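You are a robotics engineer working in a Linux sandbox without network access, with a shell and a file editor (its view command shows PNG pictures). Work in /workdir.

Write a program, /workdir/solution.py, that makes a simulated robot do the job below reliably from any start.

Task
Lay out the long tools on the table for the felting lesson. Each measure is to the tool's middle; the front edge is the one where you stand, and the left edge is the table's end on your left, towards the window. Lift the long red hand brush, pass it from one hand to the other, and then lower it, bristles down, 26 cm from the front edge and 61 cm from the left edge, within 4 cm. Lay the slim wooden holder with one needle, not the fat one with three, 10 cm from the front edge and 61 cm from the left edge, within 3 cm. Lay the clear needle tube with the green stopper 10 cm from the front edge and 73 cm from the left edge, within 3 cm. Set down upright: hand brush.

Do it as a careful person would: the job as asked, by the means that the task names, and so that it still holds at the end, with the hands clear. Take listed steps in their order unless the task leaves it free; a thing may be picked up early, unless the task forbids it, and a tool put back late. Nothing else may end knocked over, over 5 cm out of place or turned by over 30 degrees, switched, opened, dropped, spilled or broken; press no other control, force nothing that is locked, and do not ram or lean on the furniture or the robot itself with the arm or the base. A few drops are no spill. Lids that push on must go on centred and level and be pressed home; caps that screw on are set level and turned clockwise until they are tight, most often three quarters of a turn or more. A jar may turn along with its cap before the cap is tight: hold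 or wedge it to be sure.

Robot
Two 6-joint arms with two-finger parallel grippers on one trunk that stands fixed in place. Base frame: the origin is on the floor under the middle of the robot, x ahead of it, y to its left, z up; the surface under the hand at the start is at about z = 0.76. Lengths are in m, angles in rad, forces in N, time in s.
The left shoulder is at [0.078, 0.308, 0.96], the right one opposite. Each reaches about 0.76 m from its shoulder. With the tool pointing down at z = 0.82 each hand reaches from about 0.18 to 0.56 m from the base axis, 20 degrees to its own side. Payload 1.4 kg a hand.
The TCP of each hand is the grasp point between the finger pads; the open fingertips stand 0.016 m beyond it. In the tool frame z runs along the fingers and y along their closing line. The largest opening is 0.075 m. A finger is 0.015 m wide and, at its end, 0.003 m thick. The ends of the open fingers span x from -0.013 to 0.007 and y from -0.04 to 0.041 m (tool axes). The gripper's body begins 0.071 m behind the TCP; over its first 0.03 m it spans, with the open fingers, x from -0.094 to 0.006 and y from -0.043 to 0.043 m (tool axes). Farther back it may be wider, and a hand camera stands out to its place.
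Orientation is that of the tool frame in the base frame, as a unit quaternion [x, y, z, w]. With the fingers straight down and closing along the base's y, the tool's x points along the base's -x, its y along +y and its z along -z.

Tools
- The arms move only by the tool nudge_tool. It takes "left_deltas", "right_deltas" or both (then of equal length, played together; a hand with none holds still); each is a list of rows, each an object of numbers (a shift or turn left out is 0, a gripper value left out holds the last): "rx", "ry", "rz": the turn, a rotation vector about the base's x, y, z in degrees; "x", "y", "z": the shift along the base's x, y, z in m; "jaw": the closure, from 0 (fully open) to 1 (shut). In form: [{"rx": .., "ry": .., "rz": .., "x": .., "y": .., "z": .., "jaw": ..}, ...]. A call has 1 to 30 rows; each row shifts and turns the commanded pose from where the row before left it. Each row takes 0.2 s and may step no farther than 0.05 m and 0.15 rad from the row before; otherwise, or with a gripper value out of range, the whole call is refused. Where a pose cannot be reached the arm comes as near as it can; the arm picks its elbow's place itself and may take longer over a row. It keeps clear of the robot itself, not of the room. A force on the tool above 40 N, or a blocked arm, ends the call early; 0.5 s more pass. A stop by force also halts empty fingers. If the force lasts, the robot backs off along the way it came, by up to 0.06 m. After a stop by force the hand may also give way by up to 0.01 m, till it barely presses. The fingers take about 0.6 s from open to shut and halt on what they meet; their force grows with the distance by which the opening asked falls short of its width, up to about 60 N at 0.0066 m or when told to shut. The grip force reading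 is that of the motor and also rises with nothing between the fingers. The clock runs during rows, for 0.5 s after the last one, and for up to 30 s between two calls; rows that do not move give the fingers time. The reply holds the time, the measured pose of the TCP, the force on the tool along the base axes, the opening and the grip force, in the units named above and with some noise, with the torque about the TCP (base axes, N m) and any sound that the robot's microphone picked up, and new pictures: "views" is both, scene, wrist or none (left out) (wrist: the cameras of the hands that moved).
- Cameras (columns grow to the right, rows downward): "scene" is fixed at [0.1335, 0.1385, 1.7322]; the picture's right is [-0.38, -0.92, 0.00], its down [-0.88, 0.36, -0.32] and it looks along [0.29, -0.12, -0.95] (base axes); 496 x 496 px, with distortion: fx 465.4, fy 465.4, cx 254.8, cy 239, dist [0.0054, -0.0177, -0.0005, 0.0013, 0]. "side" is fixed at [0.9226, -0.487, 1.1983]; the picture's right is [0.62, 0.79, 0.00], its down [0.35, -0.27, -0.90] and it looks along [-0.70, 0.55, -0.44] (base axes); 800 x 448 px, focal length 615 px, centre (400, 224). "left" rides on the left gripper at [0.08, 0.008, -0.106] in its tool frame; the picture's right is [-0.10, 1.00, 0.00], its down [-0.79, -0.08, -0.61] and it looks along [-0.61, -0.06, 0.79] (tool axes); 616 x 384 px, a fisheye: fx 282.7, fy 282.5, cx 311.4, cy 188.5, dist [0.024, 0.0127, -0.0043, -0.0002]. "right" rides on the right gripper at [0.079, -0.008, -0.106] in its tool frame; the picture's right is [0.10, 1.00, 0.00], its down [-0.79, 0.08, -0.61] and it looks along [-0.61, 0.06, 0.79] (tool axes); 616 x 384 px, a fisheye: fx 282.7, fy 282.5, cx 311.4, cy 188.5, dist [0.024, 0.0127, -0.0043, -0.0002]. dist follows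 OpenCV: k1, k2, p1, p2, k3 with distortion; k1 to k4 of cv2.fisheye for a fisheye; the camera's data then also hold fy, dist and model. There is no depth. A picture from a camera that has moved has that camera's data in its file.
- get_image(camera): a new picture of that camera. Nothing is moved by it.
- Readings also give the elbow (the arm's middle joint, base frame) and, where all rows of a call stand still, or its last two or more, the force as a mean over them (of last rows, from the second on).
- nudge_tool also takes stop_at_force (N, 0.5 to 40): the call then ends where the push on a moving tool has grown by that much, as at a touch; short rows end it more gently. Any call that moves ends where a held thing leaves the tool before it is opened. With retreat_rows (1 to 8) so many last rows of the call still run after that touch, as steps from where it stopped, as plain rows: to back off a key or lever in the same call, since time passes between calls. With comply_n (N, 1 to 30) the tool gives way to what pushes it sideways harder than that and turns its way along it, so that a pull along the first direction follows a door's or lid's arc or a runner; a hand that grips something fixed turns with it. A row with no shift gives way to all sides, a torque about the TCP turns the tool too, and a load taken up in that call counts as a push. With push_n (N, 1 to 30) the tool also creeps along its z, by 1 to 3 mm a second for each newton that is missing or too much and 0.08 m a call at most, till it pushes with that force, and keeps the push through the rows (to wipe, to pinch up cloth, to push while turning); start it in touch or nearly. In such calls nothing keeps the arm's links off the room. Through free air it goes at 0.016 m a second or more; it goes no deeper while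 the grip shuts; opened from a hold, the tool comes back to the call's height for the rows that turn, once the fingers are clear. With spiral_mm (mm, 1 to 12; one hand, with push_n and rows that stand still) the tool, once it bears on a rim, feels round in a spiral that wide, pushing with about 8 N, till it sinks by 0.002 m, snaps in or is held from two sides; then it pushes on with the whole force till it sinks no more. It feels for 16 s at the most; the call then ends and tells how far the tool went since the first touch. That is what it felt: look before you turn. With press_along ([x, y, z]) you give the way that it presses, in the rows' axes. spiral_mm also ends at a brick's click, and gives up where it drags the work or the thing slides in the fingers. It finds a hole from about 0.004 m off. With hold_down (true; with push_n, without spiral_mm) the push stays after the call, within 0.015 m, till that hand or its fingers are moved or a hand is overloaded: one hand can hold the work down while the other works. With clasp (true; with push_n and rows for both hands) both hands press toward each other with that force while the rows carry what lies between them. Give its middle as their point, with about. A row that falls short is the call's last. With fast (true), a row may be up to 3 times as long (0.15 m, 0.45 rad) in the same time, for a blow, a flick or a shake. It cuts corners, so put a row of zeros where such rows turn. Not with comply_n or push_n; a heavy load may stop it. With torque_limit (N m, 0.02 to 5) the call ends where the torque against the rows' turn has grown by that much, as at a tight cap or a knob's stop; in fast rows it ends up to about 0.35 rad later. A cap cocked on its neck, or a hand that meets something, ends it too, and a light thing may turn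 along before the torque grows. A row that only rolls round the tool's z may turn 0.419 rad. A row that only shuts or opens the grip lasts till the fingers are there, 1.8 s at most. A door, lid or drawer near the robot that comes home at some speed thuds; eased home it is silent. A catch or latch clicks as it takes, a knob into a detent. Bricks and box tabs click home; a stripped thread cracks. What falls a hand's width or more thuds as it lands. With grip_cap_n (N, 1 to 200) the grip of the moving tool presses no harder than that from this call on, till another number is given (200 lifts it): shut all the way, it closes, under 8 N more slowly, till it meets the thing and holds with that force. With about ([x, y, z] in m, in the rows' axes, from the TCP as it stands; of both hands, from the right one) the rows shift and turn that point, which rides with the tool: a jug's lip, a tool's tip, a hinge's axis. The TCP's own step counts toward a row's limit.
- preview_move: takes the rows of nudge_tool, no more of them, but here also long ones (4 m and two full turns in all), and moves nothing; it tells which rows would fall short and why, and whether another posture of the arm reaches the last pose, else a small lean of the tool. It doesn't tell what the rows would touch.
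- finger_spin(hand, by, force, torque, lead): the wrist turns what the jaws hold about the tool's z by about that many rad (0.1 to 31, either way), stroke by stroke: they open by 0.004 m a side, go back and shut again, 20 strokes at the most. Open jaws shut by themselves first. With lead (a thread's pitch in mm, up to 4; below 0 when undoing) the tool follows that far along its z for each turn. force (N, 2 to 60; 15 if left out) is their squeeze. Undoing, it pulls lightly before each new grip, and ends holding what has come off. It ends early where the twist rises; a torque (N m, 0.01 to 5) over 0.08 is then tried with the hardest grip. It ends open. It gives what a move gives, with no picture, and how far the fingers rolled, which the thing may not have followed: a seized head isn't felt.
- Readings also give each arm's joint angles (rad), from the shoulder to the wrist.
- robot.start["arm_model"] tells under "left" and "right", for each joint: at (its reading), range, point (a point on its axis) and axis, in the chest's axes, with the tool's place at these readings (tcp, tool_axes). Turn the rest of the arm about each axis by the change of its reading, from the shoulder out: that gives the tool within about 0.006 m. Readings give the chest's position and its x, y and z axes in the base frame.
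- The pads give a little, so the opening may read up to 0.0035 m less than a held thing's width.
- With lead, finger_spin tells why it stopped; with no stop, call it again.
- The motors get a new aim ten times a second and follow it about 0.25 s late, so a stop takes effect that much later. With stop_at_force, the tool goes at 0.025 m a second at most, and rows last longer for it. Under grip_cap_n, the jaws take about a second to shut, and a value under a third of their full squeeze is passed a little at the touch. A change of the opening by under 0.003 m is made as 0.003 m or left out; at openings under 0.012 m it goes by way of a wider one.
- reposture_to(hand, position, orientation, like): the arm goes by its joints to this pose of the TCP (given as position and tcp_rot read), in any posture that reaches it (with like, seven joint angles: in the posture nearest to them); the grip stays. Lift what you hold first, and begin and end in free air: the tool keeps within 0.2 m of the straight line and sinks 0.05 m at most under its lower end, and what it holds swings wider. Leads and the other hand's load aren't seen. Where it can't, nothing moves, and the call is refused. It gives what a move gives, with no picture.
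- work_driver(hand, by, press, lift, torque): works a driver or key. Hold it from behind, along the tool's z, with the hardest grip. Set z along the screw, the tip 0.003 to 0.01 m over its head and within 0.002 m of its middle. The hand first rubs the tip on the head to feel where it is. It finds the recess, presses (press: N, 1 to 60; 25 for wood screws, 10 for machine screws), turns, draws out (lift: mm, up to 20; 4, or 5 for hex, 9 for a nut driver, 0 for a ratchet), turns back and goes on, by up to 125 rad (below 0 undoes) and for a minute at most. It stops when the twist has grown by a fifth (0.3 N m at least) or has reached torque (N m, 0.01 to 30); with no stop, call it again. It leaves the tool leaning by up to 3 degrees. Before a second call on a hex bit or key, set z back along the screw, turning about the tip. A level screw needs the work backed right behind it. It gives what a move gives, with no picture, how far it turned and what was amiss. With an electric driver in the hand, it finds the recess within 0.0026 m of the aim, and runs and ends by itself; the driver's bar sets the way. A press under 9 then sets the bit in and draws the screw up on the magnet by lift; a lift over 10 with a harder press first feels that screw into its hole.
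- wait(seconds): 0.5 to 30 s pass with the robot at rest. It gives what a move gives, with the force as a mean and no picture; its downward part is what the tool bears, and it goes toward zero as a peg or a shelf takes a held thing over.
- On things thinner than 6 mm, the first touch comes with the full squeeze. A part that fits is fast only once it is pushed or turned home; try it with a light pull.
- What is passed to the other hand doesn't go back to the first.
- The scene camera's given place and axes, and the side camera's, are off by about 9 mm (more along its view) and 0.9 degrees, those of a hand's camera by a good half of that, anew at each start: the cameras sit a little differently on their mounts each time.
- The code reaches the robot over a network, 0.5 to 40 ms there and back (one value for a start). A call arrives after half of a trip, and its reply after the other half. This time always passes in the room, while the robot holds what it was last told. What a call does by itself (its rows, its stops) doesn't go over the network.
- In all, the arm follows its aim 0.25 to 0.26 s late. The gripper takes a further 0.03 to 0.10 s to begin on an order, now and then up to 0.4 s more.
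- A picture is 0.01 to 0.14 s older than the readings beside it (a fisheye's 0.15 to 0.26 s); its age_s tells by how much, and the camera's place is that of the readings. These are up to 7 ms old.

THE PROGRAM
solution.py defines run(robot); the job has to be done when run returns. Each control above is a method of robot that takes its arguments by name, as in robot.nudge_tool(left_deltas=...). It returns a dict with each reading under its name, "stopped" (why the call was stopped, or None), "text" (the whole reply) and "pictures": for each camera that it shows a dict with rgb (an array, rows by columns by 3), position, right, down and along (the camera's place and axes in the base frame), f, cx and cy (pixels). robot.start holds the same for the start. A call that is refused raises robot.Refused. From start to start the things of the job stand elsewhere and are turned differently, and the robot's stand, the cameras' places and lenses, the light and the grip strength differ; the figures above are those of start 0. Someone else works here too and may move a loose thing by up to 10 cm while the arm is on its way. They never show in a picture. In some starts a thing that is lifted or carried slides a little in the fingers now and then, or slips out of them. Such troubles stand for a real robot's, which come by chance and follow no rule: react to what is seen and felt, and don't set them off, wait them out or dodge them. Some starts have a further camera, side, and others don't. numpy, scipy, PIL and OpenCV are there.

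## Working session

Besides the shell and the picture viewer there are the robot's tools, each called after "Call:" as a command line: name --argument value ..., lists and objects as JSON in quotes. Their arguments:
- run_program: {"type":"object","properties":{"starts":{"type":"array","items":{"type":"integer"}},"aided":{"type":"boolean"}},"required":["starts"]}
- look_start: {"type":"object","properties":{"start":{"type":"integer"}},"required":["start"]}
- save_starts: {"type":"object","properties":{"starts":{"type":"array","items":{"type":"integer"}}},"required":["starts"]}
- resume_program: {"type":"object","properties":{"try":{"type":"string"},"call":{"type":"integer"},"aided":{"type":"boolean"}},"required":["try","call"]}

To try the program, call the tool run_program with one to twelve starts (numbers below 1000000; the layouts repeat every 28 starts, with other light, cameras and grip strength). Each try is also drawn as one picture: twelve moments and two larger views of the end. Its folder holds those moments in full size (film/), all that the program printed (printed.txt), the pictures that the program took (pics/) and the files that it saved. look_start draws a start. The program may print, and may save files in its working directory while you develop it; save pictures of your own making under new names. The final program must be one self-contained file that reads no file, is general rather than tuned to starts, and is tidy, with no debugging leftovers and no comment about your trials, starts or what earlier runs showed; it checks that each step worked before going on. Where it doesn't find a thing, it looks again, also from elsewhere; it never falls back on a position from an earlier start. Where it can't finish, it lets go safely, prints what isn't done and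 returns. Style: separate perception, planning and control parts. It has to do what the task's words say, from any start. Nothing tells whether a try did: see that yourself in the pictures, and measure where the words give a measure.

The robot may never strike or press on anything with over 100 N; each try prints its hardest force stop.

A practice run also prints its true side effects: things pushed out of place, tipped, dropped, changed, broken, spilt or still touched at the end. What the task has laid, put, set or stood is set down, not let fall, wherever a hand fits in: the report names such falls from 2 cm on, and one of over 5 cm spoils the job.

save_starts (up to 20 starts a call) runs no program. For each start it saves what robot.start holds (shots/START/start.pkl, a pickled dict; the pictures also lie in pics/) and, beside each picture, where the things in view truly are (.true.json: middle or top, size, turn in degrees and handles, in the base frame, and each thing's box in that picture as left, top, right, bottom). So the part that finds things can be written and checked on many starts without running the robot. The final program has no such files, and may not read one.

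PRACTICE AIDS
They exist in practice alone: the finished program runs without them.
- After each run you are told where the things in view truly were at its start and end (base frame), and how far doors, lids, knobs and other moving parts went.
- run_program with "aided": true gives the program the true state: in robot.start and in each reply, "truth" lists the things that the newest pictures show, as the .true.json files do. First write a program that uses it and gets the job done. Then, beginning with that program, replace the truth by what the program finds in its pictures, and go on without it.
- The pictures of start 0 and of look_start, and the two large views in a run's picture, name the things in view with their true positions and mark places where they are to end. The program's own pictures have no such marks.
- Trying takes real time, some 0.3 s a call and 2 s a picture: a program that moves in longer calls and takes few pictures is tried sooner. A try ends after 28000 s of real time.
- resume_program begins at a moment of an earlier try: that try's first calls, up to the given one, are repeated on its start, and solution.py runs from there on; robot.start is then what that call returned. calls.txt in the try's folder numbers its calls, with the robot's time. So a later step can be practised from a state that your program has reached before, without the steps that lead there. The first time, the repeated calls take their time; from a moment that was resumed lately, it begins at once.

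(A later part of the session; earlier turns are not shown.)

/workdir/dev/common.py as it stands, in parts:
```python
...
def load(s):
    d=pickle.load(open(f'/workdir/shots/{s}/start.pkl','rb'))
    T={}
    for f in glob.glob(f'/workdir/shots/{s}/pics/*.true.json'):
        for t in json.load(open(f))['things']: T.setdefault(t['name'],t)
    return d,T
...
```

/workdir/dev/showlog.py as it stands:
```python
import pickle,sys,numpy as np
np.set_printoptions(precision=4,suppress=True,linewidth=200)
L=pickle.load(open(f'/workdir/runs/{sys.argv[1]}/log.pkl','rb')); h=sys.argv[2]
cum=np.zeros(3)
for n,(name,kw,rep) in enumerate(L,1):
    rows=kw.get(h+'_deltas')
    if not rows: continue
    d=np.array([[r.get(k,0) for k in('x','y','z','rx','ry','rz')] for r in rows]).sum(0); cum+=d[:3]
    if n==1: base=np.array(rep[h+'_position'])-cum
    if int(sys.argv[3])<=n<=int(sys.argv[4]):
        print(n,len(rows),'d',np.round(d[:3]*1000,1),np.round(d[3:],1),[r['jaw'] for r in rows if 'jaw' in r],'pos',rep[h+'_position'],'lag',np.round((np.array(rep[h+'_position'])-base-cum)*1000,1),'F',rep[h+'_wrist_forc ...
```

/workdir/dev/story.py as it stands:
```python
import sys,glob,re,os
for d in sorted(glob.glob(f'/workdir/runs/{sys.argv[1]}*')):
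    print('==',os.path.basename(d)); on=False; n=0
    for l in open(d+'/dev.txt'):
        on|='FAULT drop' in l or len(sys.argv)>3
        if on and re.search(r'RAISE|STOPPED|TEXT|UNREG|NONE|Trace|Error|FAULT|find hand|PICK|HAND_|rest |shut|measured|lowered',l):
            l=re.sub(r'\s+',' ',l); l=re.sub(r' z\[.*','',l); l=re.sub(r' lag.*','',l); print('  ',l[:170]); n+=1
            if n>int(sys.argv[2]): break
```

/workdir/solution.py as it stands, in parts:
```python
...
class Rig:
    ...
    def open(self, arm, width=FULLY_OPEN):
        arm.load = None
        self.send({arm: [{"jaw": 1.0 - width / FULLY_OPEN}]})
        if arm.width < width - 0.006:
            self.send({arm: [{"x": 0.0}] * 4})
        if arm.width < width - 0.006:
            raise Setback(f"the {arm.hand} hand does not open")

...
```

Call:
run_program --starts '[3,4,11,15,16,17,18,19]' --aided true

```text
start 3: the program ran to its end; ended at 146 s after 82 calls; force stops 0; side effects: none; picture: runs/024_start3/film.png
truly, at the start (base frame, m): hand brush middle [0.372, 0.111, 0.799], turned 69.0 degrees; craft table top [0.73, -0.05, 0.76], turned -90.0 degrees; slim wooden needle holder middle [0.33, -0.16, 0.766], turned 0.0 degrees; spare needle tube middle [0.426, -0.151, 0.769], turned -90.0 degrees; needle tube stopper middle [0.38, -0.151, 0.769], turned -90.0 degrees; needle peg middle [0.329, -0.204, 0.766], turned 0.0 degrees; short felting needle middle [0.33, -0.225, 0.766], turned 0.0 degrees; spare felting needle middle [0.428, -0.149, 0.764], turned -90.0 degrees; spare felting needle middle [0.428, -0.151, 0.765], turned -89.0 degrees; punch cap middle [0.589, -0.177, 0.775], turned -85.0 degrees; wooden holder handle middle [0.613, -0.149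, 0.773], turned -90.0 degrees; clear needle guard middle [0.618, 0.005, 0.786], slid to -0.0 (shut 0.0, open 0.022); guard lock collar middle [0.626, -0.005, 0.786], turned to -0.0 degrees (shut 0.0, open 60.0); wooden three-needle holder middle [0.645, -0.149, 0.773], turned -90.0 degrees; seven-needle felting punch middle [0.644, -0.031, 0.786], turned 36.0 degrees; white foam block middle [0.627, -0.303, 0.77]
truly, at the end (base frame, m): hand brush middle [0.5, 0.101, 0.799], turned 90.0 degrees; craft table top [0.73, -0.05, 0.76], turned -90.0 degrees; slim wooden needle holder middle [0.33, -0.16, 0.766], turned 0.0 degrees; spare needle tube middle [0.426, -0.151, 0.769], turned -90.0 degrees; yellow wool tuft middle [0.621, 0.38, 0.769]; clear needle guard middle [0.618, 0.005, 0.786], slid to -0.0 (shut 0.0, open 0.022); guard lock collar middle [0.626, -0.005, 0.786], turned to -0.0 degrees (shut 0.0, open 60.0); lilac wool tuft middle [0.567, 0.45, 0.771]; seven-needle felting punch middle [0.644, -0.031, 0.786], turned 36.0 degrees; short felting needle middle [0.33, -0.225, 0.766], turned 0.0 degrees; needle peg middle [0.329, -0.204, 0.766], turned 0.0 degrees; brown wool tuft middle [0.691, 0.417, 0.771]; square shade card middle [0.724, 0.012, 0.772], its own corners [[0.661, 0.014, 0.772], [0.726, -0.05, 0.772], [0.786, 0.01, 0.772], [0.721, 0.074, 0.772]], 100% lying open; felting pad middle [0.683, -0.034, 0.766]; kitchen scale tare button middle [0.564, 0.535, 0.779], slid to -0.0 (shut 0.0, open 0.002); needle tube stopper middle [0.38, -0.151, 0.769], turned -90.0 degrees
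truly, parts that move: clear needle guard slides from 0 (shut) to 22 (open) mm: -0 at the start, -0 to -0 on the way, -0 at the end; guard lock collar turns from 0 (shut) to 60 (open) degrees: -0 at the start, -0 to -0 on the way, -0 at the end; kitchen scale tare button slides from 0 (shut) to 2 (open) mm: -0 at the start, -0 to -0 on the way, -0 at the end; tool drawer slides from 0 (shut) to 300 (open) mm: 0 at the start, 0 to 0 on the way, 0 at the end
Trying again: the hand brush is not in the left hand.
Done: all three tools were seen in their places.
calls 82 sim 144.7 real 303

start 4: the program ran to its end; ended at 159 s after 93 calls; force stops 0; side effects: none; picture: runs/024_start4/film.png
truly, at the start (base frame, m): hand brush middle [0.46, 0.14, 0.799], turned 71.0 degrees; craft table top [0.83, -0.1, 0.76], turned -90.0 degrees; slim wooden needle holder middle [0.43, -0.21, 0.766], turned 0.0 degrees; spare needle tube middle [0.526, -0.201, 0.769], turned -90.0 degrees; needle tube stopper middle [0.48, -0.201, 0.769], turned -90.0 degrees; punch cap middle [0.689, -0.227, 0.775], turned -85.0 degrees
truly, at the end (base frame, m): hand brush middle [0.598, 0.054, 0.799], turned 111.0 degrees; craft table top [0.83, -0.1, 0.76], turned -90.0 degrees; slim wooden needle holder middle [0.43, -0.21, 0.766], turned 0.0 degrees; spare needle tube middle [0.526, -0.201, 0.769], turned -90.0 degrees; yellow wool tuft middle [0.721, 0.33, 0.769]; tool drawer middle [0.549, 0.32, 0.664], slid to 0.0 (shut 0.0, open 0.3); clear needle guard middle [0.718, -0.045, 0.786], slid to -0.0 (shut 0.0, open 0.022); lilac wool tuft middle [0.667, 0.4, 0.771]; guard lock collar middle [0.726, -0.055, 0.786], turned to -0.0 degrees (shut 0.0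, open 60.0); seven-needle felting punch middle [0.744, -0.081, 0.786], turned 36.0 degrees; brown wool tuft middle [0.791, 0.367, 0.771]; square shade card middle [0.824, -0.038, 0.772], its own corners [[0.761, -0.036, 0.772], [0.826, -0.1, 0.772], [0.886, -0.04, 0.772], [0.821, 0.024, 0.772]], 100% lying open; felting pad middle [0.783, -0.084, 0.766]; needle tube stopper middle [0.48, -0.201, 0.769], turned -90.0 degrees; wooden holder handle middle [0.713, -0.199, 0.773], turned -90.0 degrees; wooden three-needle holder middle [0.745, -0.199, 0.773], turned -90.0 degrees
truly, parts that move: kitchen scale tare button slides from 0 (shut) to 2 (open) mm: -0 at the start, -0 to -0 on the way, -0 at the end; clear needle guard slides from 0 (shut) to 22 (open) mm: -0 at the start, -0 to -0 on the way, -0 at the end; guard lock collar turns from 0 (shut) to 60 (open) degrees: -0 at the start, -0 to -0 on the way, -0 at the end; tool drawer slides from 0 (shut) to 300 (open) mm: 0 at the start, 0 to 0 on the way, 0 at the end
Trying again: the hand brush is not in the left hand.
Done: all three tools were seen in their places.
calls 93 sim 157.2 real 355

start 11: the program ran to its end; ended at 235 s after 115 calls; force stops 0; side effects: brush was dropped, not set down; hand brush was let fall 6 cm into its place; picture: runs/024_start11/film.png
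truly, at the start (base frame, m): hand brush middle [0.525, 0.206, 0.799], turned -54.0 degrees; craft table top [0.83, -0.15, 0.76], turned -90.0 degrees; slim wooden needle holder middle [0.43, -0.26, 0.766], turned 0.0 degrees; spare needle tube middle [0.526, -0.251, 0.769], turned -90.0 degrees; needle peg middle [0.429, -0.304, 0.766], turned 0.0 degrees; short felting needle middle [0.43, -0.325, 0.766], turned 0.0 degrees; needle tube stopper middle [0.48, -0.251, 0.769], turned -90.0 degrees; spare felting needle middle [0.528, -0.249, 0.764], turned -90.0 degrees; spare felting needle middle [0.528, -0.251, 0.765], turned -89.0 degrees; punch cap middle [0.689, -0.277, 0.775], turned -85.0 degrees; wooden holder handle middle [0.713, -0.249, 0.773], turned -90.0 degrees; kitchen scale tare button middle [0.664, 0.435, 0.779], slid to -0.0 (shut 0.0, open 0.002)
truly, at the end (base frame, m): hand brush middle [0.598, -0.004, 0.799], turned -90.0 degrees; craft table top [0.83, -0.15, 0.76], turned -90.0 degrees; slim wooden needle holder middle [0.43, -0.26, 0.766], turned 0.0 degrees; spare needle tube middle [0.526, -0.251, 0.769], turned -90.0 degrees; short felting needle middle [0.43, -0.325, 0.766], turned 0.0 degrees; needle peg middle [0.429, -0.304, 0.766], turned 0.0 degrees; needle tube stopper middle [0.48, -0.251, 0.769], turned -90.0 degrees; spare felting needle middle [0.528, -0.251, 0.765], turned -89.0 degrees; spare felting needle middle [0.528, -0.249, 0.764], turned -90.0 degrees
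truly, parts that move: kitchen scale tare button slides from 0 (shut) to 2 (open) mm: -0 at the start, -0 to -0 on the way, -0 at the end; clear needle guard slides from 0 (shut) to 22 (open) mm: -0 at the start, -0 to -0 on the way, -0 at the end; guard lock collar turns from 0 (shut) to 60 (open) degrees: -0 at the start, -0 to -0 on the way, -0 at the end; tool drawer slides from 0 (shut) to 300 (open) mm: 0 at the start, 0 to 0 on the way, 0 at the end; notions drawer slides from 0 (shut) to 300 (open) mm: 0 at the start, 0 to 0 on the way, 0 at the end
Trying again: the hand brush is not in the right hand.
Done: all three tools were seen in their places.
calls 115 sim 233.3 real 498

start 15: the program ran to its end; ended at 275 s after 151 calls; force stops 0; side effects: none; picture: runs/024_start15/film.png
truly, at the start (base frame, m): hand brush middle [0.313, 0.306, 0.799], turned -125.0 degrees; craft table top [0.73, -0.1, 0.76], turned -90.0 degrees; slim wooden needle holder middle [0.33, -0.21, 0.766], turned 0.0 degrees; spare needle tube middle [0.426, -0.201, 0.769], turned -90.0 degrees; needle tube stopper middle [0.38, -0.201, 0.769], turned -90.0 degrees; needle peg middle [0.329, -0.254, 0.766], turned 0.0 degrees; spare felting needle middle [0.428, -0.199, 0.764], turned -90.0 degrees; spare felting needle middle [0.428, -0.201, 0.765], turned -89.0 degrees; punch cap middle [0.589, -0.227, 0.775], turned -85.0 degrees; wooden holder handle middle [0.613, -0.199, 0.773], turned -90.0 degrees; clear needle guard middle [0.618, -0.045, 0.786], slid to -0.0 (shut 0.0, open 0.022); guard lock collar middle [0.626, -0.055, 0.786], turned to -0.0 degrees (shut 0.0, open 60.0); seven-needle felting punch middle [0.644, -0.081, 0.786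], turned 36.0 degrees; wooden three-needle holder middle [0.645, -0.199, 0.773], turned -90.0 degrees; yellow wool tuft middle [0.621, 0.33, 0.769]; lilac wool tuft middle [0.567, 0.4, 0.771]
truly, at the end (base frame, m): hand brush middle [0.501, 0.045, 0.799], turned -90.0 degrees; craft table top [0.73, -0.1, 0.76], turned -90.0 degrees; slim wooden needle holder middle [0.33, -0.21, 0.766], turned 0.0 degrees; spare needle tube middle [0.426, -0.201, 0.769], turned -90.0 degrees; clear needle guard middle [0.618, -0.045, 0.786], slid to -0.0 (shut 0.0, open 0.022); guard lock collar middle [0.626, -0.055, 0.786], turned to -0.0 degrees (shut 0.0, open 60.0); seven-needle felting punch middle [0.644, -0.081, 0.786], turned 36.0 degrees; spare felting needle middle [0.428, -0.199, 0.764], turned -90.0 degrees; spare felting needle middle [0.428, -0.201, 0.765], turned -89.0 degrees; wooden holder handle middle [0.613, -0.199, 0.773], turned -90.0 degrees; needle tube stopper middle [0.38, -0.201, 0.769], turned -90.0 degrees; punch cap middle [0.589, -0.227, 0.775], turned -85.0 degrees; felting pad middle [0.683, -0.084, 0.766]; wooden three-needle holder middle [0.645, -0.199, 0.773], turned -90.0 degrees; holder needle middle [0.68, -0.198, 0.778], turned -90.0 degrees; holder needle middle [0.68, -0.195, 0.771], turned -90.0 degrees
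truly, parts that move: clear needle guard slides from 0 (shut) to 22 (open) mm: -0 at the start, -0 to -0 on the way, -0 at the end; guard lock collar turns from 0 (shut) to 60 (open) degrees: -0 at the start, -0 to -0 on the way, -0 at the end; kitchen scale tare button slides from 0 (shut) to 2 (open) mm: -0 at the start, -0 to -0 on the way, -0 at the end; tool drawer slides from 0 (shut) to 300 (open) mm: 0 at the start, 0 to 0 on the way, 0 at the end
Trying again: the hand brush is not in the left hand.
Done: all three tools were seen in their places.
calls 151 sim 273.4 real 545

start 16: the program ran to its end; ended at 165 s after 71 calls; force stops 0; side effects: brush tipped; punch was pushed out of place; picture: runs/024_start16/film.png
truly, at the start (base frame, m): hand brush middle [0.437, 0.12, 0.799], turned -95.0 degrees; craft table top [0.78, -0.1, 0.76], turned -90.0 degrees; slim wooden needle holder middle [0.38, -0.21, 0.766], turned 0.0 degrees; spare needle tube middle [0.476, -0.201, 0.769], turned -90.0 degrees; needle peg middle [0.379, -0.254, 0.766], turned 0.0 degrees; needle tube stopper middle [0.43, -0.201, 0.769], turned -90.0 degrees; spare felting needle middle [0.478, -0.201, 0.765], turned -89.0 degrees; spare felting needle middle [0.478, -0.199, 0.764], turned -90.0 degrees; kitchen scale tare button middle [0.614, 0.485, 0.779], slid to -0.0 (shut 0.0, open 0.002); lilac wool tuft middle [0.617, 0.4, 0.771]; punch cap middle [0.639, -0.227, 0.775], turned -85.0 degrees; wooden holder handle middle [0.663, -0.199, 0.773], turned -90.0 degrees; kitchen scale middle [0.7, 0.54, 0.769], turned -90.0 degrees; yellow wool tuft middle [0.671, 0.33, 0.769]; wooden three-needle holder middle [0.695, -0.199, 0.773], turned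 -90.0 degrees; clear needle guard middle [0.668, -0.045, 0.786], slid to -0.0 (shut 0.0, open 0.022)
truly, at the end (base frame, m): hand brush middle [0.641, 0.043, 0.778], turned -107.0 degrees; craft table top [0.78, -0.1, 0.76], turned -90.0 degrees; slim wooden needle holder middle [0.38, -0.21, 0.766], turned 0.0 degrees; spare needle tube middle [0.476, -0.201, 0.769], turned -90.0 degrees; needle tube stopper middle [0.43, -0.201, 0.769], turned -90.0 degrees; kitchen scale tare button middle [0.614, 0.485, 0.779], slid to -0.0 (shut 0.0, open 0.002); notions drawer middle [0.499, -0.52, 0.664], slid to 0.0 (shut 0.0, open 0.3); lilac wool tuft middle [0.617, 0.4, 0.771]; tool drawer middle [0.499, 0.32, 0.664], slid to 0.0 (shut 0.0, open 0.3)
truly, parts that move: kitchen scale tare button slides from 0 (shut) to 2 (open) mm: -0 at the start, -0 to -0 on the way, -0 at the end; clear needle guard slides from 0 (shut) to 22 (open) mm: -0 at the start, -0 to -0 on the way, -0 at the end; notions drawer slides from 0 (shut) to 300 (open) mm: 0 at the start, 0 to 0 on the way, 0 at the end; tool drawer slides from 0 (shut) to 300 (open) mm: 0 at the start, 0 to 0 on the way, 0 at the end; guard lock collar turns from 0 (shut) to 60 (open) degrees: -0 at the start, -0 to -0 on the way, -0 at the end
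Trying again: the hand brush is not in the left hand.
Trying again: the hand brush is not in the left hand.
Stopping: the hand brush is out of reach. Not done: hand brush.
calls 71 sim 164.7 real 345

start 17: the program ran to its end; ended at 284 s after 142 calls; force stops 0; side effects: brush was dropped, not set down; hand brush was let fall 7 cm into its place; picture: runs/024_start17/film.png
truly, at the start (base frame, m): hand brush middle [0.535, 0.203, 0.799], turned -100.0 degrees; craft table top [0.78, -0.15, 0.76], turned -90.0 degrees; slim wooden needle holder middle [0.38, -0.26, 0.766], turned 0.0 degrees; spare needle tube middle [0.476, -0.251, 0.769], turned -90.0 degrees; needle peg middle [0.379, -0.304, 0.766], turned 0.0 degrees; needle tube stopper middle [0.43, -0.251, 0.769], turned -90.0 degrees; spare felting needle middle [0.478, -0.249, 0.764], turned -90.0 degrees; kitchen scale tare button middle [0.614, 0.435, 0.779], slid to -0.0 (shut 0.0, open 0.002); lilac wool tuft middle [0.617, 0.35, 0.771]; kitchen scale middle [0.7, 0.49, 0.769], turned -90.0 degrees; punch cap middle [0.639, -0.277, 0.775], turned -85.0 degrees; yellow wool tuft middle [0.671, 0.28, 0.769]; wooden holder handle middle [0.663, -0.249, 0.773], turned -90.0 degrees
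truly, at the end (base frame, m): hand brush middle [0.557, -0.002, 0.799], turned 60.0 degrees; craft table top [0.78, -0.15, 0.76], turned -90.0 degrees; slim wooden needle holder middle [0.38, -0.26, 0.766], turned 0.0 degrees; spare needle tube middle [0.476, -0.251, 0.769], turned -90.0 degrees; needle tube stopper middle [0.43, -0.251, 0.769], turned -90.0 degrees; spare felting needle middle [0.478, -0.249, 0.764], turned -90.0 degrees; kitchen scale tare button middle [0.614, 0.435, 0.779], slid to -0.0 (shut 0.0, open 0.002); notions drawer middle [0.499, -0.57, 0.664], slid to 0.0 (shut 0.0, open 0.3); lilac wool tuft middle [0.617, 0.35, 0.771]; punch cap middle [0.639, -0.277, 0.775], turned -85.0 degrees
truly, parts that move: kitchen scale tare button slides from 0 (shut) to 2 (open) mm: -0 at the start, -0 to -0 on the way, -0 at the end; notions drawer slides from 0 (shut) to 300 (open) mm: 0 at the start, 0 to 0 on the way, 0 at the end; clear needle guard slides from 0 (shut) to 22 (open) mm: -0 at the start, -0 to -0 on the way, -0 at the end; guard lock collar turns from 0 (shut) to 60 (open) degrees: -0 at the start, -0 to -0 on the way, -0 at the end; tool drawer slides from 0 (shut) to 300 (open) mm: 0 at the start, 0 to 0 on the way, 0 at the end
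Trying again: the hand brush is not in the right hand.
Done: all three tools were seen in their places.
calls 142 sim 283.2 real 623

start 18: the program ran to its end; ended at 169 s after 79 calls; force stops 0; side effects: none; picture: runs/024_start18/film.png
truly, at the start (base frame, m): hand brush middle [0.501, 0.101, 0.799], turned -155.0 degrees; craft table top [0.83, -0.1, 0.76], turned -90.0 degrees; slim wooden needle holder middle [0.43, -0.21, 0.766], turned 0.0 degrees; spare needle tube middle [0.526, -0.201, 0.769], turned -90.0 degrees; needle peg middle [0.429, -0.254, 0.766], turned 0.0 degrees; short felting needle middle [0.43, -0.275, 0.766], turned 0.0 degrees; needle tube stopper middle [0.48, -0.201, 0.769], turned -90.0 degrees; spare felting needle middle [0.528, -0.199, 0.764], turned -90.0 degrees; spare felting needle middle [0.528, -0.201, 0.765], turned -89.0 degrees
truly, at the end (base frame, m): hand brush middle [0.598, 0.052, 0.799], turned -60.0 degrees; slim wooden needle holder middle [0.43, -0.21, 0.766], turned 0.0 degrees; spare needle tube middle [0.526, -0.201, 0.769], turned -90.0 degrees; short felting needle middle [0.43, -0.275, 0.766], turned 0.0 degrees; needle peg middle [0.429, -0.254, 0.766], turned 0.0 degrees; needle tube stopper middle [0.48, -0.201, 0.769], turned -90.0 degrees; spare felting needle middle [0.528, -0.201, 0.765], turned -89.0 degrees; spare felting needle middle [0.528, -0.199, 0.764], turned -90.0 degrees
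truly, parts that move: kitchen scale tare button slides from 0 (shut) to 2 (open) mm: -0 at the start, -0 to -0 on the way, -0 at the end; clear needle guard slides from 0 (shut) to 22 (open) mm: -0 at the start, -0 to -0 on the way, -0 at the end; tool drawer slides from 0 (shut) to 300 (open) mm: 0 at the start, 0 to 0 on the way, 0 at the end; guard lock collar turns from 0 (shut) to 60 (open) degrees: -0 at the start, -0 to -0 on the way, -0 at the end
Trying again: the hand brush is not in the left hand.
Done: all three tools were seen in their places.
calls 79 sim 167.3 real 355

start 19: the program ran to its end; ended at 235 s after 121 calls; force stops 0; side effects: none; picture: runs/024_start19/film.png
truly, at the start (base frame, m): hand brush middle [0.439, 0.107, 0.799], turned -68.0 degrees; craft table top [0.78, -0.1, 0.76], turned -90.0 degrees; slim wooden needle holder middle [0.38, -0.21, 0.766], turned 0.0 degrees; spare needle tube middle [0.476, -0.201, 0.769], turned -90.0 degrees; needle tube stopper middle [0.43, -0.201, 0.769], turned -90.0 degrees; needle peg middle [0.379, -0.254, 0.766], turned 0.0 degrees; short felting needle middle [0.38, -0.275, 0.766], turned 0.0 degrees; spare felting needle middle [0.478, -0.199, 0.764], turned -90.0 degrees; spare felting needle middle [0.478, -0.201, 0.765], turned -89.0 degrees; kitchen scale tare button middle [0.614, 0.485, 0.779], slid to -0.0 (shut 0.0, open 0.002); lilac wool tuft middle [0.617, 0.4, 0.771]; tool drawer middle [0.499, 0.32, 0.664], slid to 0.0 (shut 0.0, open 0.3); punch cap middle [0.639, -0.227, 0.775], turned -85.0 degrees; wooden holder handle middle [0.663, -0.199, 0.773], turned -90.0 degrees; clear needle guard middle [0.668, -0.045, 0.786], slid to -0.0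 (shut 0.0, open 0.022); guard lock collar middle [0.676, -0.055, 0.786], turned to -0.0 degrees (shut 0.0, open 60.0)
truly, at the end (base frame, m): hand brush middle [0.549, 0.053, 0.799], turned -70.0 degrees; slim wooden needle holder middle [0.38, -0.21, 0.766], turned 0.0 degrees; spare needle tube middle [0.476, -0.201, 0.769], turned -90.0 degrees; short felting needle middle [0.38, -0.275, 0.766], turned 0.0 degrees; needle peg middle [0.379, -0.254, 0.766], turned 0.0 degrees; needle tube stopper middle [0.43, -0.201, 0.769], turned -90.0 degrees; spare felting needle middle [0.478, -0.201, 0.765], turned -89.0 degrees; spare felting needle middle [0.478, -0.199, 0.764], turned -90.0 degrees; notions drawer middle [0.499, -0.52, 0.664], slid to 0.0 (shut 0.0, open 0.3); kitchen scale tare button middle [0.614, 0.485, 0.779], slid to -0.0 (shut 0.0, open 0.002); lilac wool tuft middle [0.617, 0.4, 0.771]; tool drawer middle [0.499, 0.32, 0.664], slid to 0.0 (shut 0.0, open 0.3)
truly, parts that move: kitchen scale tare button slides from 0 (shut) to 2 (open) mm: -0 at the start, -0 to -0 on the way, -0 at the end; tool drawer slides from 0 (shut) to 300 (open) mm: 0 at the start, 0 to 0 on the way, 0 at the end; clear needle guard slides from 0 (shut) to 22 (open) mm: -0 at the start, -0 to -0 on the way, -0 at the end; guard lock collar turns from 0 (shut) to 60 (open) degrees: -0 at the start, -0 to -0 on the way, -0 at the end; notions drawer slides from 0 (shut) to 300 (open) mm: 0 at the start, 0 to 0 on the way, 0 at the end
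Trying again: the hand brush is not in the right hand.
Done: all three tools were seen in their places.
calls 121 sim 233.2 real 468
```

```bash
cd /workdir/dev; python story.py 024_start11 24; python story.py 024_start16 22; python story.py 024_start17 36
```

```text
== 024_start11
   [ 41 87.4] FAULT drop taker row 9 
   [ 42 90.2] TEXT ['heard: thud'] 
   [ 42 90.2] FAULT at [0.5701, -0.0668, 0.9286] 
   [ 45 93.2] RAISE Setback the hand brush is not in the right hand 
   [ 52 103.5] find hand brush [0.525 0.103 0.829] y-111.1 p2.7 r-179.9 TRUE(52) [0.525 0.101 0.79 ] y-111.0 t177
   [ 52 103.5] PICK_UP right hand brush 
   [ 54 122.4] find hand brush [0.524 0.103 0.827] y-111.1 p3.4 r-180.0 TRUE(54) [0.525 0.101 0.79 ] y-111.0 t177
   [ 56 125.4] find hand brush [0.523 0.098 0.827] y-111.2 p3.3 r-180.0 TRUE(56) [0.525 0.101 0.79 ] y-111.0 t177
   [ 61 131.1] lowered right [0.507 0.057 0.804] h69 l25 b-0 [-1.3 -0.3 0.1] [-0.3 0.7 0.2]
   [ 62 132.6] shut right 0.0211 50.5 [0.046 0. 0.02 ] h0 l-158 b0 
   [ 62 132.6] rest [ 0.438 -0.075 0.805] y-60.1 p0.0 r-120.0 hand [ 0.476 -0.106 0.795] h120 l22 b-60 
   [ 66 143.0] measured [ 0.433 -0.07 0.837] y-63.1 p3.6 r-124.5 grip [ 0.049 -0.001 0.027] h-1 l-159 b0 mid [ 0.461 -0.054 0.815] TRUE(66) [ 0.46 -0.054 0.817] y-63.0 t127
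   [ 76 154.3] lowered right [ 0.483 -0.105 0.79 ] h121 l19 b-60 [2.2 2. 2.2] [ 0.6 -0.8 -0. ]
   [ 84 169.4] find hand brush [ 0.43 -0.08 0.777] y-60.6 p0.1 r-89.3 TRUE(84) [ 0.462 -0.061 0.778] y-61.0 t90
   [ 84 169.4] PICK_UP right hand brush 
   [ 86 182.7] find hand brush [ 0.428 -0.076 0.779] y-60.7 p0.1 r-90.1 TRUE(86) [ 0.462 -0.061 0.778] y-61.0 t90
   [ 88 185.8] find hand brush [ 0.427 -0.075 0.779] y-60.7 p0.3 r-90.3 TRUE(88) [ 0.462 -0.061 0.778] y-61.0 t90
   [ 96 193.4] lowered right [ 0.462 -0.01 0.782] h-61 l10 b-0 [ 2. -0.4 -0.8] [-0.1 0.1 -0.1]
   [ 97 194.9] shut right 0.0224 50.7 [-0.039 -0.002 0.062] h170 l-180 b90 
   [ 97 194.9] rest [ 0.597 -0.003 0.76 ] y-90.1 p0.0 r0.0 hand [0.595 0.036 0.822] h80 l-180 b90 
   [101 208.0] measured [ 0.596 -0.001 0.786] y-93.6 p-3.7 r-3.4 grip [-0.041 -0.004 0.06 ] h-91 l-81 b87 mid [0.599 0.001 0.825] TRUE(101) [ 0.598 -0.005 0.826] y-93.0 t8
   [107 215.6] lowered right [0.594 0.039 0.817] h179 l-81 b87 [-1.6 -0.9 2. ] [ 0. -0.5 0.5]
   [115 233.3] find hand brush [ 0.596 -0.004 0.76 ] y-89.9 p-0.2 r0.1 TRUE(115) [ 0.595 -0.007 0.799] y-90.0 t0
== 024_start16
   [ 36 81.9] FAULT drop taker row 5 
   [ 37 84.0] TEXT ['heard: thud'] 
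   [ 37 84.0] FAULT at [0.5123, 0.0809, 0.9281] 
   [ 40 86.9] RAISE Setback the hand brush is not in the left hand 
   [ 47 97.7] find hand brush [0.396 0.057 0.777] y-95.0 p-0.4 r-90.3 TRUE(47) [0.433 0.053 0.778] y-95.0 t90
   [ 47 97.7] PICK_UP left hand brush 
   [ 49 113.4] find hand brush [0.396 0.058 0.778] y-94.9 p0.3 r-89.4 TRUE(49) [0.433 0.053 0.778] y-95.0 t90
   [ 51 116.3] find hand brush [0.396 0.062 0.778] y-94.9 p0.2 r-89.5 TRUE(51) [0.433 0.053 0.778] y-95.0 t90
   [ 58 123.0] lowered left [0.461 0.097 0.781] h-95 l10 b0 [-0.3 -0. -0.5] [ 0.1 -0.1 -0. ]
   [ 59 124.5] shut left 0.0223 59.3 [-0.04 -0.003 0.062] h170 l-180 b90 
   [ 59 124.5] rest [0.55 0.044 0.76 ] y-70.0 p0.0 r0.0 hand [0.533 0.081 0.822] h100 l-180 b90 
   [ 61 134.4] STOPPED stopped in row 12 (left hand): the held thing left the tool; the commanded pose is now the measured one 
   [ 61 134.4] TEXT ['stopped in row 12 (left hand): the held thing left the tool; the commanded pose is now the measured one'] 
   [ 61 134.4] RAISE Setback the hand brush is not in the left hand 
   [ 69 148.8] find hand brush [0.603 0.046 0.778] y-106.4 p-1.1 r-90.0 TRUE(69) [0.64 0.037 0.778] y-107.0 t74
   [ 69 148.8] RAISE Failure the hand brush is out of reach 
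== 024_start17
   [ 68 142.8] FAULT drop taker row 8 
   [ 69 145.6] FAULT at [0.5345, -0.0648, 0.9106] 
   [ 72 148.6] RAISE Setback the hand brush is not in the right hand 
   [ 79 158.9] find hand brush [ 0.395 -0.099 0.829] y107.9 p3.7 r-179.9 TRUE(79) [ 0.395 -0.106 0.79 ] y108.0 t177
   [ 79 158.9] PICK_UP right hand brush 
   [ 81 174.6] find hand brush [ 0.394 -0.098 0.827] y107.8 p3.4 r180.0 TRUE(81) [ 0.395 -0.106 0.79 ] y108.0 t177
   [ 83 178.2] find hand brush [ 0.394 -0.097 0.827] y108.4 p3.4 r-180.0 TRUE(83) [ 0.395 -0.106 0.79 ] y108.0 t177
   [ 87 183.6] lowered right [ 0.38 -0.056 0.804] h108 l19 b0 [-2.5 -1.3 0.7] [-0.3 0.7 0.1]
   [ 88 185.1] shut right 0.0216 59.5 [0.044 0. 0.019] h180 l-158 b0 
   [ 88 185.1] rest [ 0.389 -0.034 0.805] y59.8 p0.0 r120.0 hand [ 0.426 -0.004 0.795] h60 l22 b-60 
   [ 92 196.6] measured [ 0.382 -0.035 0.856] y59.4 p2.5 r123.2 grip [0.048 0. 0.022] h180 l-157 b0 mid [ 0.409 -0.053 0.835] TRUE(92) [ 0.411 -0.057 0.836] y60.0 t126
   [ 99 204.8] lowered right [ 0.429 -0.003 0.791] h60 l22 b-60 [ 0.3 -1.1 0.7] [-0.7 -0.3 -0.2]
   [107 219.0] find hand brush [ 0.376 -0.027 0.777] y59.5 p0.5 r90.4 TRUE(107) [ 0.411 -0.052 0.778] y60.0 t90
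   [107 219.0] PICK_UP right hand brush 
   [109 229.4] find hand brush [ 0.375 -0.033 0.779] y59.4 p-0.3 r90.1 TRUE(109) [ 0.411 -0.052 0.778] y60.0 t90
   [111 232.5] find hand brush [ 0.375 -0.031 0.778] y59.7 p0.2 r90.2 TRUE(111) [ 0.411 -0.052 0.778] y60.0 t90
   [120 241.2] lowered right [ 0.409 -0.097 0.781] h60 l22 b0 [-1.8 -1.2 -1.9] [-0.3 0.3 -0.2]
   [121 242.8] shut right 0.0216 59.4 [-0.042 0.001 0.062] h-158 l-180 b-90 
   [121 242.8] rest [ 0.548 -0.007 0.76 ] y59.8 p0.0 r0.0 hand [ 0.526 -0.043 0.822] h-98 l-180 b-90 
   [125 256.3] measured [ 0.539 -0.011 0.799] y58.8 p3.3 r2.1 grip [-0.044 0.001 0.061] h91 l-69 b-86 mid [ 0.542 -0.01 0.838] TRUE(125) [ 0.545 -0.013 0.838] y59.0 t4
   [134 266.5] lowered right [ 0.525 -0.045 0.818] h151 l-69 b-86 [0.9 1. 0.7] [ 0.6 -0.5 -0.1]
   [142 283.2] find hand brush [ 0.553 -0.004 0.76 ] y59.4 p0.1 r0.1 TRUE(142) [ 0.555 -0.01 0.799] y60.0 t0
```

```bash
cd /workdir/dev; for s in 3 4 15 18 19; do python story.py 024_start$s 60 | grep -E "==|rest|FAULT at|lowered.*b-?8[0-9]|lowered.*b-?90"; done; python showlog.py 024_start11 right 100 114; python showlog.py 024_start16 left 59 62 | cut -c1-250; ls ../runs/024_start11/film
```

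```text
== 024_start3
   [ 38 81.7] FAULT at [0.4725, 0.1557, 0.9147] 
   [ 66 125.4] rest [0.5 0.098 0.76 ] y89.8 p0.0 r0.0 hand [0.501 0.172 0.813] h-90 l20 b0 
== 024_start4
   [ 38 85.2] FAULT at [0.5455, 0.1039, 0.9133] 
   [ 68 130.1] rest [0.598 0.053 0.76 ] y110.0 p0.0 r0.0 hand [0.572 0.123 0.81 ] h-70 l28 b0 
== 024_start15
   [ 21 50.7] FAULT at [0.2705, 0.2505, 0.8911] 
   [ 42 88.3] rest [0.429 0.204 0.778] y79.5 p-0.0 r90.0 hand [0.466 0.244 0.782] h-100 l22 b0 
   [ 83 155.7] rest [ 0.428 -0.105 0.76 ] y-20.5 p0.0 r0.0 hand [ 0.392 -0.089 0.822] h-178 l-180 b-90 
   [ 95 181.2] lowered left [ 0.385 -0.088 0.818] h71 l-69 b-86 [ 1.8 -0.6 1.2] [-0.4 0.3 0.1]
   [132 253.5] rest [0.499 0.045 0.76 ] y-90.5 p0.0 r0.0 hand [ 0.499 -0.031 0.81 ] h90 l22 b-0 
== 024_start18
   [ 37 85.1] FAULT at [0.5022, 0.0674, 0.9287] 
   [ 59 127.0] rest [0.599 0.058 0.76 ] y-59.8 p0.0 r0.0 hand [0.576 0.091 0.822] h98 l-180 b90 
   [ 71 150.9] lowered left [0.577 0.094 0.818] h-149 l-68 b86 [ 0.1 -1.6 1.6] [-0.4 -0.7 -0.2]
== 024_start19
   [ 40 85.6] FAULT at [0.4773, -0.0131, 0.9148] 
   [ 64 127.8] rest [ 0.401 -0.032 0.805] y-39.9 p0.0 r-120.0 hand [ 0.447 -0.046 0.794] h140 l10 b-60 
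   [ 98 191.2] rest [0.549 0.053 0.76 ] y-69.9 p0.0 r0.0 hand [0.533 0.089 0.822] h88 l-180 b90 
   [113 215.2] lowered right [0.531 0.094 0.818] h-160 l-69 b87 [ 2. -0.1 2.2] [ 0.5 -0.7 0. ]
100 2 d [0. 0. 0.] [0. 0. 0.] [] pos [0.5926, 0.0428, 0.8656] lag [ -5.4  -0.9 -14.9] F [-3.8, -3.5, 0.9] w 0.0224 50.9 208.0 [] 
102 5 d [-5.3 -5.1 -6.7] [ 3.6 -3.5  3.6] [] pos [0.5886, 0.0397, 0.8619] lag [ -4.1   1.1 -11.9] F [0.0, 0.7, -0.4] w 0.0224 50.8 210.9 [] 
103 1 d [-1.3 -2.  -3. ] [-0.8  0.1  0.4] [] pos [0.5873, 0.0375, 0.8595] lag [ -4.1   0.9 -11.3] F [0.1, 1.3, -0.4] w 0.0224 51.2 211.7 [] 
104 2 d [ -0.    0.2 -13.6] [-0.5  0.2 -0.1] [] pos [0.5851, 0.0359, 0.8423] lag [ -6.2  -1.  -15. ] F [-5.3, -5.0, 4.6] w 0.0224 50.6 212.6 [] 
105 1 d [ 0.9  0.7 -3. ] [ 0.1 -0.2 -0. ] [] pos [0.5864, 0.0372, 0.8418] lag [ -5.8  -0.4 -12.5] F [-2.3, -3.0, 1.1] w 0.0224 50.3 213.3 [] 
106 1 d [ 0.4  0.2 -2.9] [ 0. -0.  0.] [] pos [0.5868, 0.0371, 0.8417] lag [-5.8 -0.7 -9.7] F [-2.3, -2.2, 2.5] w 0.0224 51.2 214.1 [] 
107 5 d [ -4.2  -3.5 -14.2] [-0.7  1.7  0.4] [] pos [0.5857, 0.0368, 0.8409] lag [-2.7  2.5  3.7] F [0.1, -0.1, 1.5] w 0.0224 50.9 215.6 [] 
108 1 d [0 0 0] [0 0 0] [0.6346666666666667] pos [0.585, 0.0363, 0.8403] lag [-3.4  2.   3.1] F [1.1, 1.3, -0.3] w 0.0274 0.1 216.5 [] 
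109 1 d [0 0 0] [0 0 0] [0.0] pos [0.5859, 0.0355, 0.853] lag [-2.5  1.2 15.8] F [-2.3, 0.1, 2.0] w 0.0746 0.0 217.6 [] 
110 5 d [-69.7   9.8   8.9] [ 1.3 -2.  -0.2] [] pos [0.5204, 0.047, 0.8565] lag [ 1.8  2.8 10.3] F [3.9, 1.9, -2.1] w 0.0749 0.2 219.2 [] 
111 1 d [0 0 0] [0 0 0] [0.0] pos [0.5203, 0.047, 0.8563] lag [ 1.7  2.8 10.1] F [3.4, 1.7, -1.3] w 0.0749 0.1 219.9 [] 
112 30 d [  66.5 -211.4  129.2] [-59.3  36.6   1.1] [] pos [0.5811, -0.1673, 0.9652] lag [ -4.   -0.  -10.2] F [3.5, 1.0, -2.3] w 0.0749 0.0 226.4 [] 
113 27 d [-317.7 -230.4   41.8] [-11.5  69.1  31.4] [] pos [0.2647, -0.3976, 1.0143] lag [-2.7  0.  -2.9] F [1.3, -0.6, -0.6] w 0.0749 0.1 232.4 [] 
114 2 d [0. 0. 0.] [0. 0. 0.] [] pos [0.2647, -0.3979, 1.0149] lag [-2.7 -0.3 -2.3] F [2.4, 0.2, -0.6] w 0.0749 0.0 233.3 [] 
59 3 d [0. 0. 0.] [0. 0. 0.] [1.0] pos [0.4593, 0.1066, 0.7772] lag [-2.2 -1.3  4.2] F [-0.9, 1.0, 0.7] w 0.0223 59.3 124.5 [] 
60 30 d [ 99.8 -29.2 137.8] [  5.3 -41.   -4.7] [] pos [0.5502, 0.0826, 0.902] lag [-11.1   3.9  -8.7] F [5.9, -2.6, -0.7] w 0.0223 59.1 131.2 [] 
61 28 d [-24.   14.4 -36.8] [ -6.1 -51.4  17.5] [] pos [0.5679, 0.0729, 0.9423] lag [ 30.6 -20.2  68.4] F [-0.1, 0.5, -0.3] w 0.0 42.0 134.4 [] stopped in row 12 (left hand): the held thing left the tool; the commanded pose is now the measured one
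62 1 d [0 0 0] [0 0 0] [0.8666666666666667] pos [0.5679, 0.0729, 0.9424] lag [ 30.6 -20.2  68.5] F [-0.9, 0.7, 0.2] w 0.0099 0.0 135.4 [] 
00_0s.png
01_25s.png
02_42s.png
03_62s.png
04_74s.png
05_87s.png
06_104s.png
07_129s.png
08_153s.png
09_182s.png
10_209s.png
11_235s.png
```

View /workdir/runs/024_start11/film.png

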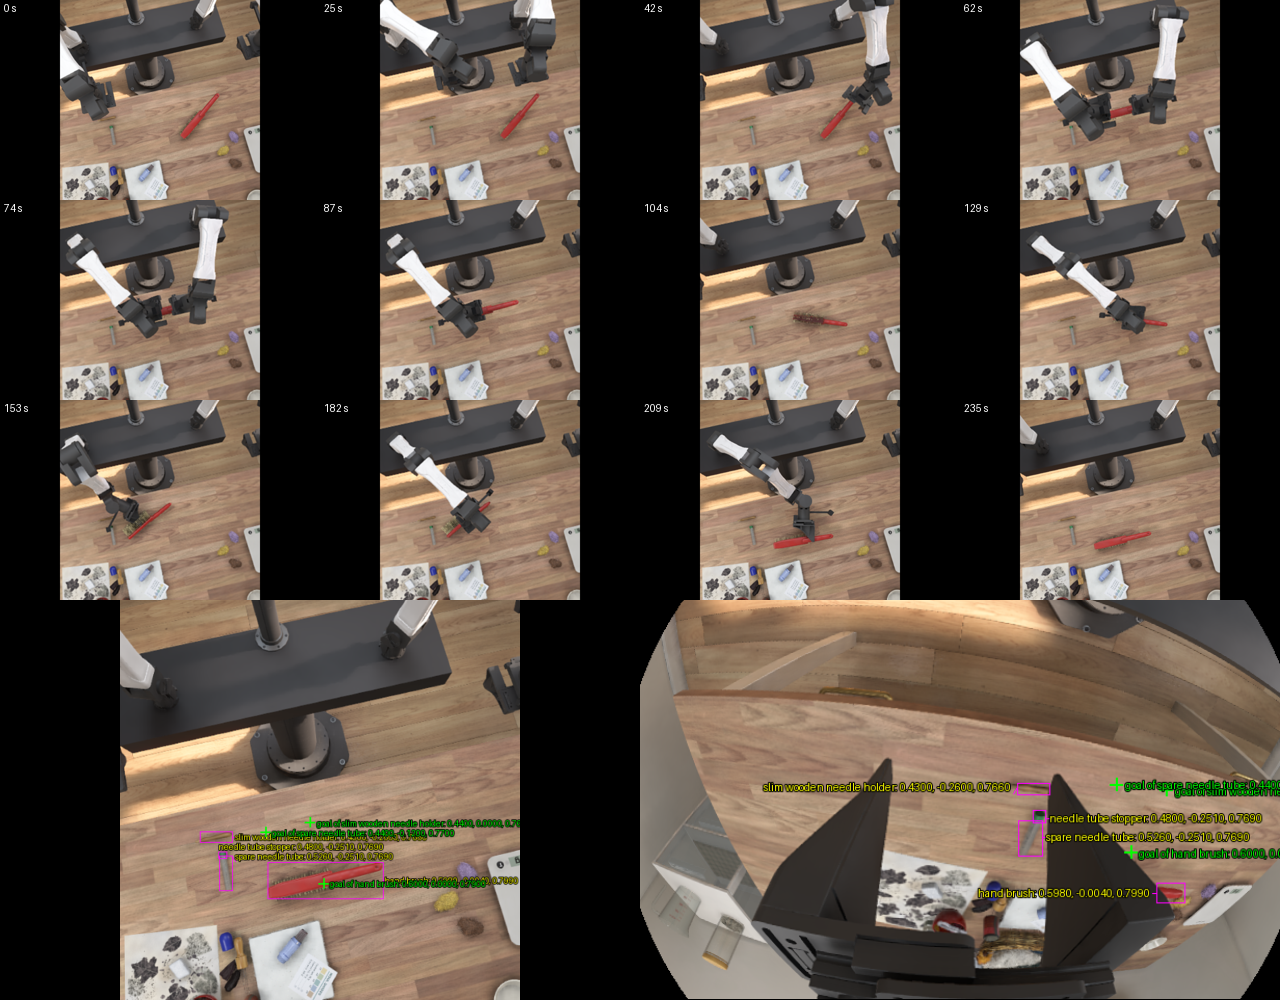

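```bash
cd /workdir/dev; sed -n 58,64p ../runs/024_start16/calls.txt | cut -c1-150; python - <<'EOF'
import pickle
L=pickle.load(open('/workdir/runs/024_start16/log.pkl','rb'))
rows=L[60][1]['left_deltas']
open('/workdir/solution.py','w').write(f'''
import numpy as np
from scipy.spatial.transform import Rotation
ROWS={rows!r}
def show(r):
    R=Rotation.from_quat(r['left_tcp_rot']).as_matrix()
    for t in r.get('truth') or []:
        if t['name']=='hand brush': print(round(r['time'],1),r['left_width'],r['stopped'],np.round(R.T@(np.array(t['centre'])-r['left_position']),3),t.get('yaw'),t.get('tilt'),np.round(R[2],2))
def run(robot):
    show(robot.nudge_tool(left_deltas=[{{'x':0.0}}]*2,views='wrist'))
    for k in range(0,28,4): show(robot.nudge_tool(left_deltas=ROWS[k:k+4],views='wrist'))
''')
EOF
```

```text
58 123.0 s nudge_tool
59 124.5 s nudge_tool
60 131.2 s nudge_tool
61 134.4 s nudge_tool
62 135.4 s nudge_tool
63 136.9 s nudge_tool
64 138.0 s nudge_tool
```

Call:
resume_program --try "024_start16" --call 60 --aided true

```text
start 16: the program ran to its end; ended at 141 s after 8 calls; force stops 0; side effects: brush tipped; punch was pushed out of place; picture: runs/025_start16/film.png
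truly, at the start (base frame, m): hand brush middle [0.437, 0.12, 0.799], turned -95.0 degrees; craft table top [0.78, -0.1, 0.76], turned -90.0 degrees; slim wooden needle holder middle [0.38, -0.21, 0.766], turned 0.0 degrees; spare needle tube middle [0.476, -0.201, 0.769], turned -90.0 degrees; needle peg middle [0.379, -0.254, 0.766], turned 0.0 degrees; needle tube stopper middle [0.43, -0.201, 0.769], turned -90.0 degrees; spare felting needle middle [0.478, -0.201, 0.765], turned -89.0 degrees; spare felting needle middle [0.478, -0.199, 0.764], turned -90.0 degrees; kitchen scale tare button middle [0.614, 0.485, 0.779], slid to -0.0 (shut 0.0, open 0.002); lilac wool tuft middle [0.617, 0.4, 0.771]; punch cap middle [0.639, -0.227, 0.775], turned -85.0 degrees; wooden holder handle middle [0.663, -0.199, 0.773], turned -90.0 degrees; kitchen scale middle [0.7, 0.54, 0.769], turned -90.0 degrees; yellow wool tuft middle [0.671, 0.33, 0.769]; wooden three-needle holder middle [0.695, -0.199, 0.773], turned -90.0 degrees; clear needle guard middle [0.668, -0.045, 0.786], slid to -0.0 (shut 0.0, open 0.022)
truly, at the end (base frame, m): hand brush middle [0.697, 0.05, 0.796], turned -95.0 degrees; craft table top [0.78, -0.1, 0.76], turned -90.0 degrees; slim wooden needle holder middle [0.38, -0.21, 0.766], turned 0.0 degrees; spare needle tube middle [0.476, -0.201, 0.769], turned -90.0 degrees; felting pad middle [0.733, -0.084, 0.766]; square shade card middle [0.774, -0.038, 0.772], its own corners [[0.712, -0.036, 0.772], [0.776, -0.1, 0.772], [0.836, -0.04, 0.772], [0.772, 0.024, 0.772]], 100% lying open; short felting needle middle [0.38, -0.275, 0.766], turned 0.0 degrees; needle peg middle [0.379, -0.254, 0.766], turned 0.0 degrees; yellow wool tuft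 middle [0.671, 0.33, 0.769]; clear needle guard middle [0.783, -0.066, 0.787], slid to -0.0 (shut 0.0, open 0.022); guard lock collar middle [0.778, -0.078, 0.786], turned to -0.0 degrees (shut 0.0, open 60.0); seven-needle felting punch middle [0.764, -0.106, 0.786], turned -23.0 degrees; spare felting needle middle [0.478, -0.199, 0.764], turned -90.0 degrees; spare felting needle middle [0.478, -0.201, 0.765], turned -89.0 degrees; tool drawer middle [0.499, 0.32, 0.664], slid to 0.0 (shut 0.0, open 0.3); needle tube stopper middle [0.43, -0.201, 0.769], turned -90.0 degrees
truly, parts that move: kitchen scale tare button slides from 0 (shut) to 2 (open) mm: -0 at the start, -0 to -0 on the way, -0 at the end; clear needle guard slides from 0 (shut) to 22 (open) mm: -0 at the start, -0 to -0 on the way, -0 at the end; notions drawer slides from 0 (shut) to 300 (open) mm: 0 at the start, 0 to 0 on the way, 0 at the end; guard lock collar turns from 0 (shut) to 60 (open) degrees: -0 at the start, -0 to -0 on the way, -0 at the end; tool drawer slides from 0 (shut) to 300 (open) mm: 0 at the start, 0 to 0 on the way, 0 at the end
132.2 0.0223 None [-0.053 -0.016 -0.001] -92.0 56 [ 0.05  0.54 -0.84]
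133.5 0.0223 None [-0.051 -0.014 -0.004] -88.0 40 [ 0.12  0.74 -0.66]
134.8 0.0223 None [-0.049 -0.012 -0.007] -82.0 26 [ 0.16  0.88 -0.46]
136.1 0.0258 None [-0.051 -0.018  0.004] -74.0 21 [ 0.12  0.95 -0.28]
137.2 0.0 stopped in row 1 (left hand): the held thing left the tool; the commanded pose is now the measured one [-0.048 -0.117  0.161] -95.0 179 [ 0.07  0.98 -0.21]
138.5 0.0 None [-0.056 -0.127  0.162] -95.0 179 [ 0.04  0.99 -0.16]
139.9 0.0 None [-0.053 -0.1    0.157] -95.0 179 [ 0.04  0.99 -0.16]
141.2 0.0 None [-0.053 -0.047  0.151] -95.0 179 [ 0.04  0.99 -0.16]
```

```bash
cd /workdir; python - <<'EOF'
s=open('solution.py').read()
s=s[:s.index('def run')]+'''def run(robot):
    for k in range(3): show(robot.nudge_tool(left_deltas=[{'y':0.008}]*6+[{'y':-0.008}]*6,views='wrist'))
    for k in range(0,16,2): show(robot.nudge_tool(left_deltas=ROWS[k:k+2],views='wrist'))
'''
open('solution.py','w').write(s)
EOF
```

```text
(no output)
```

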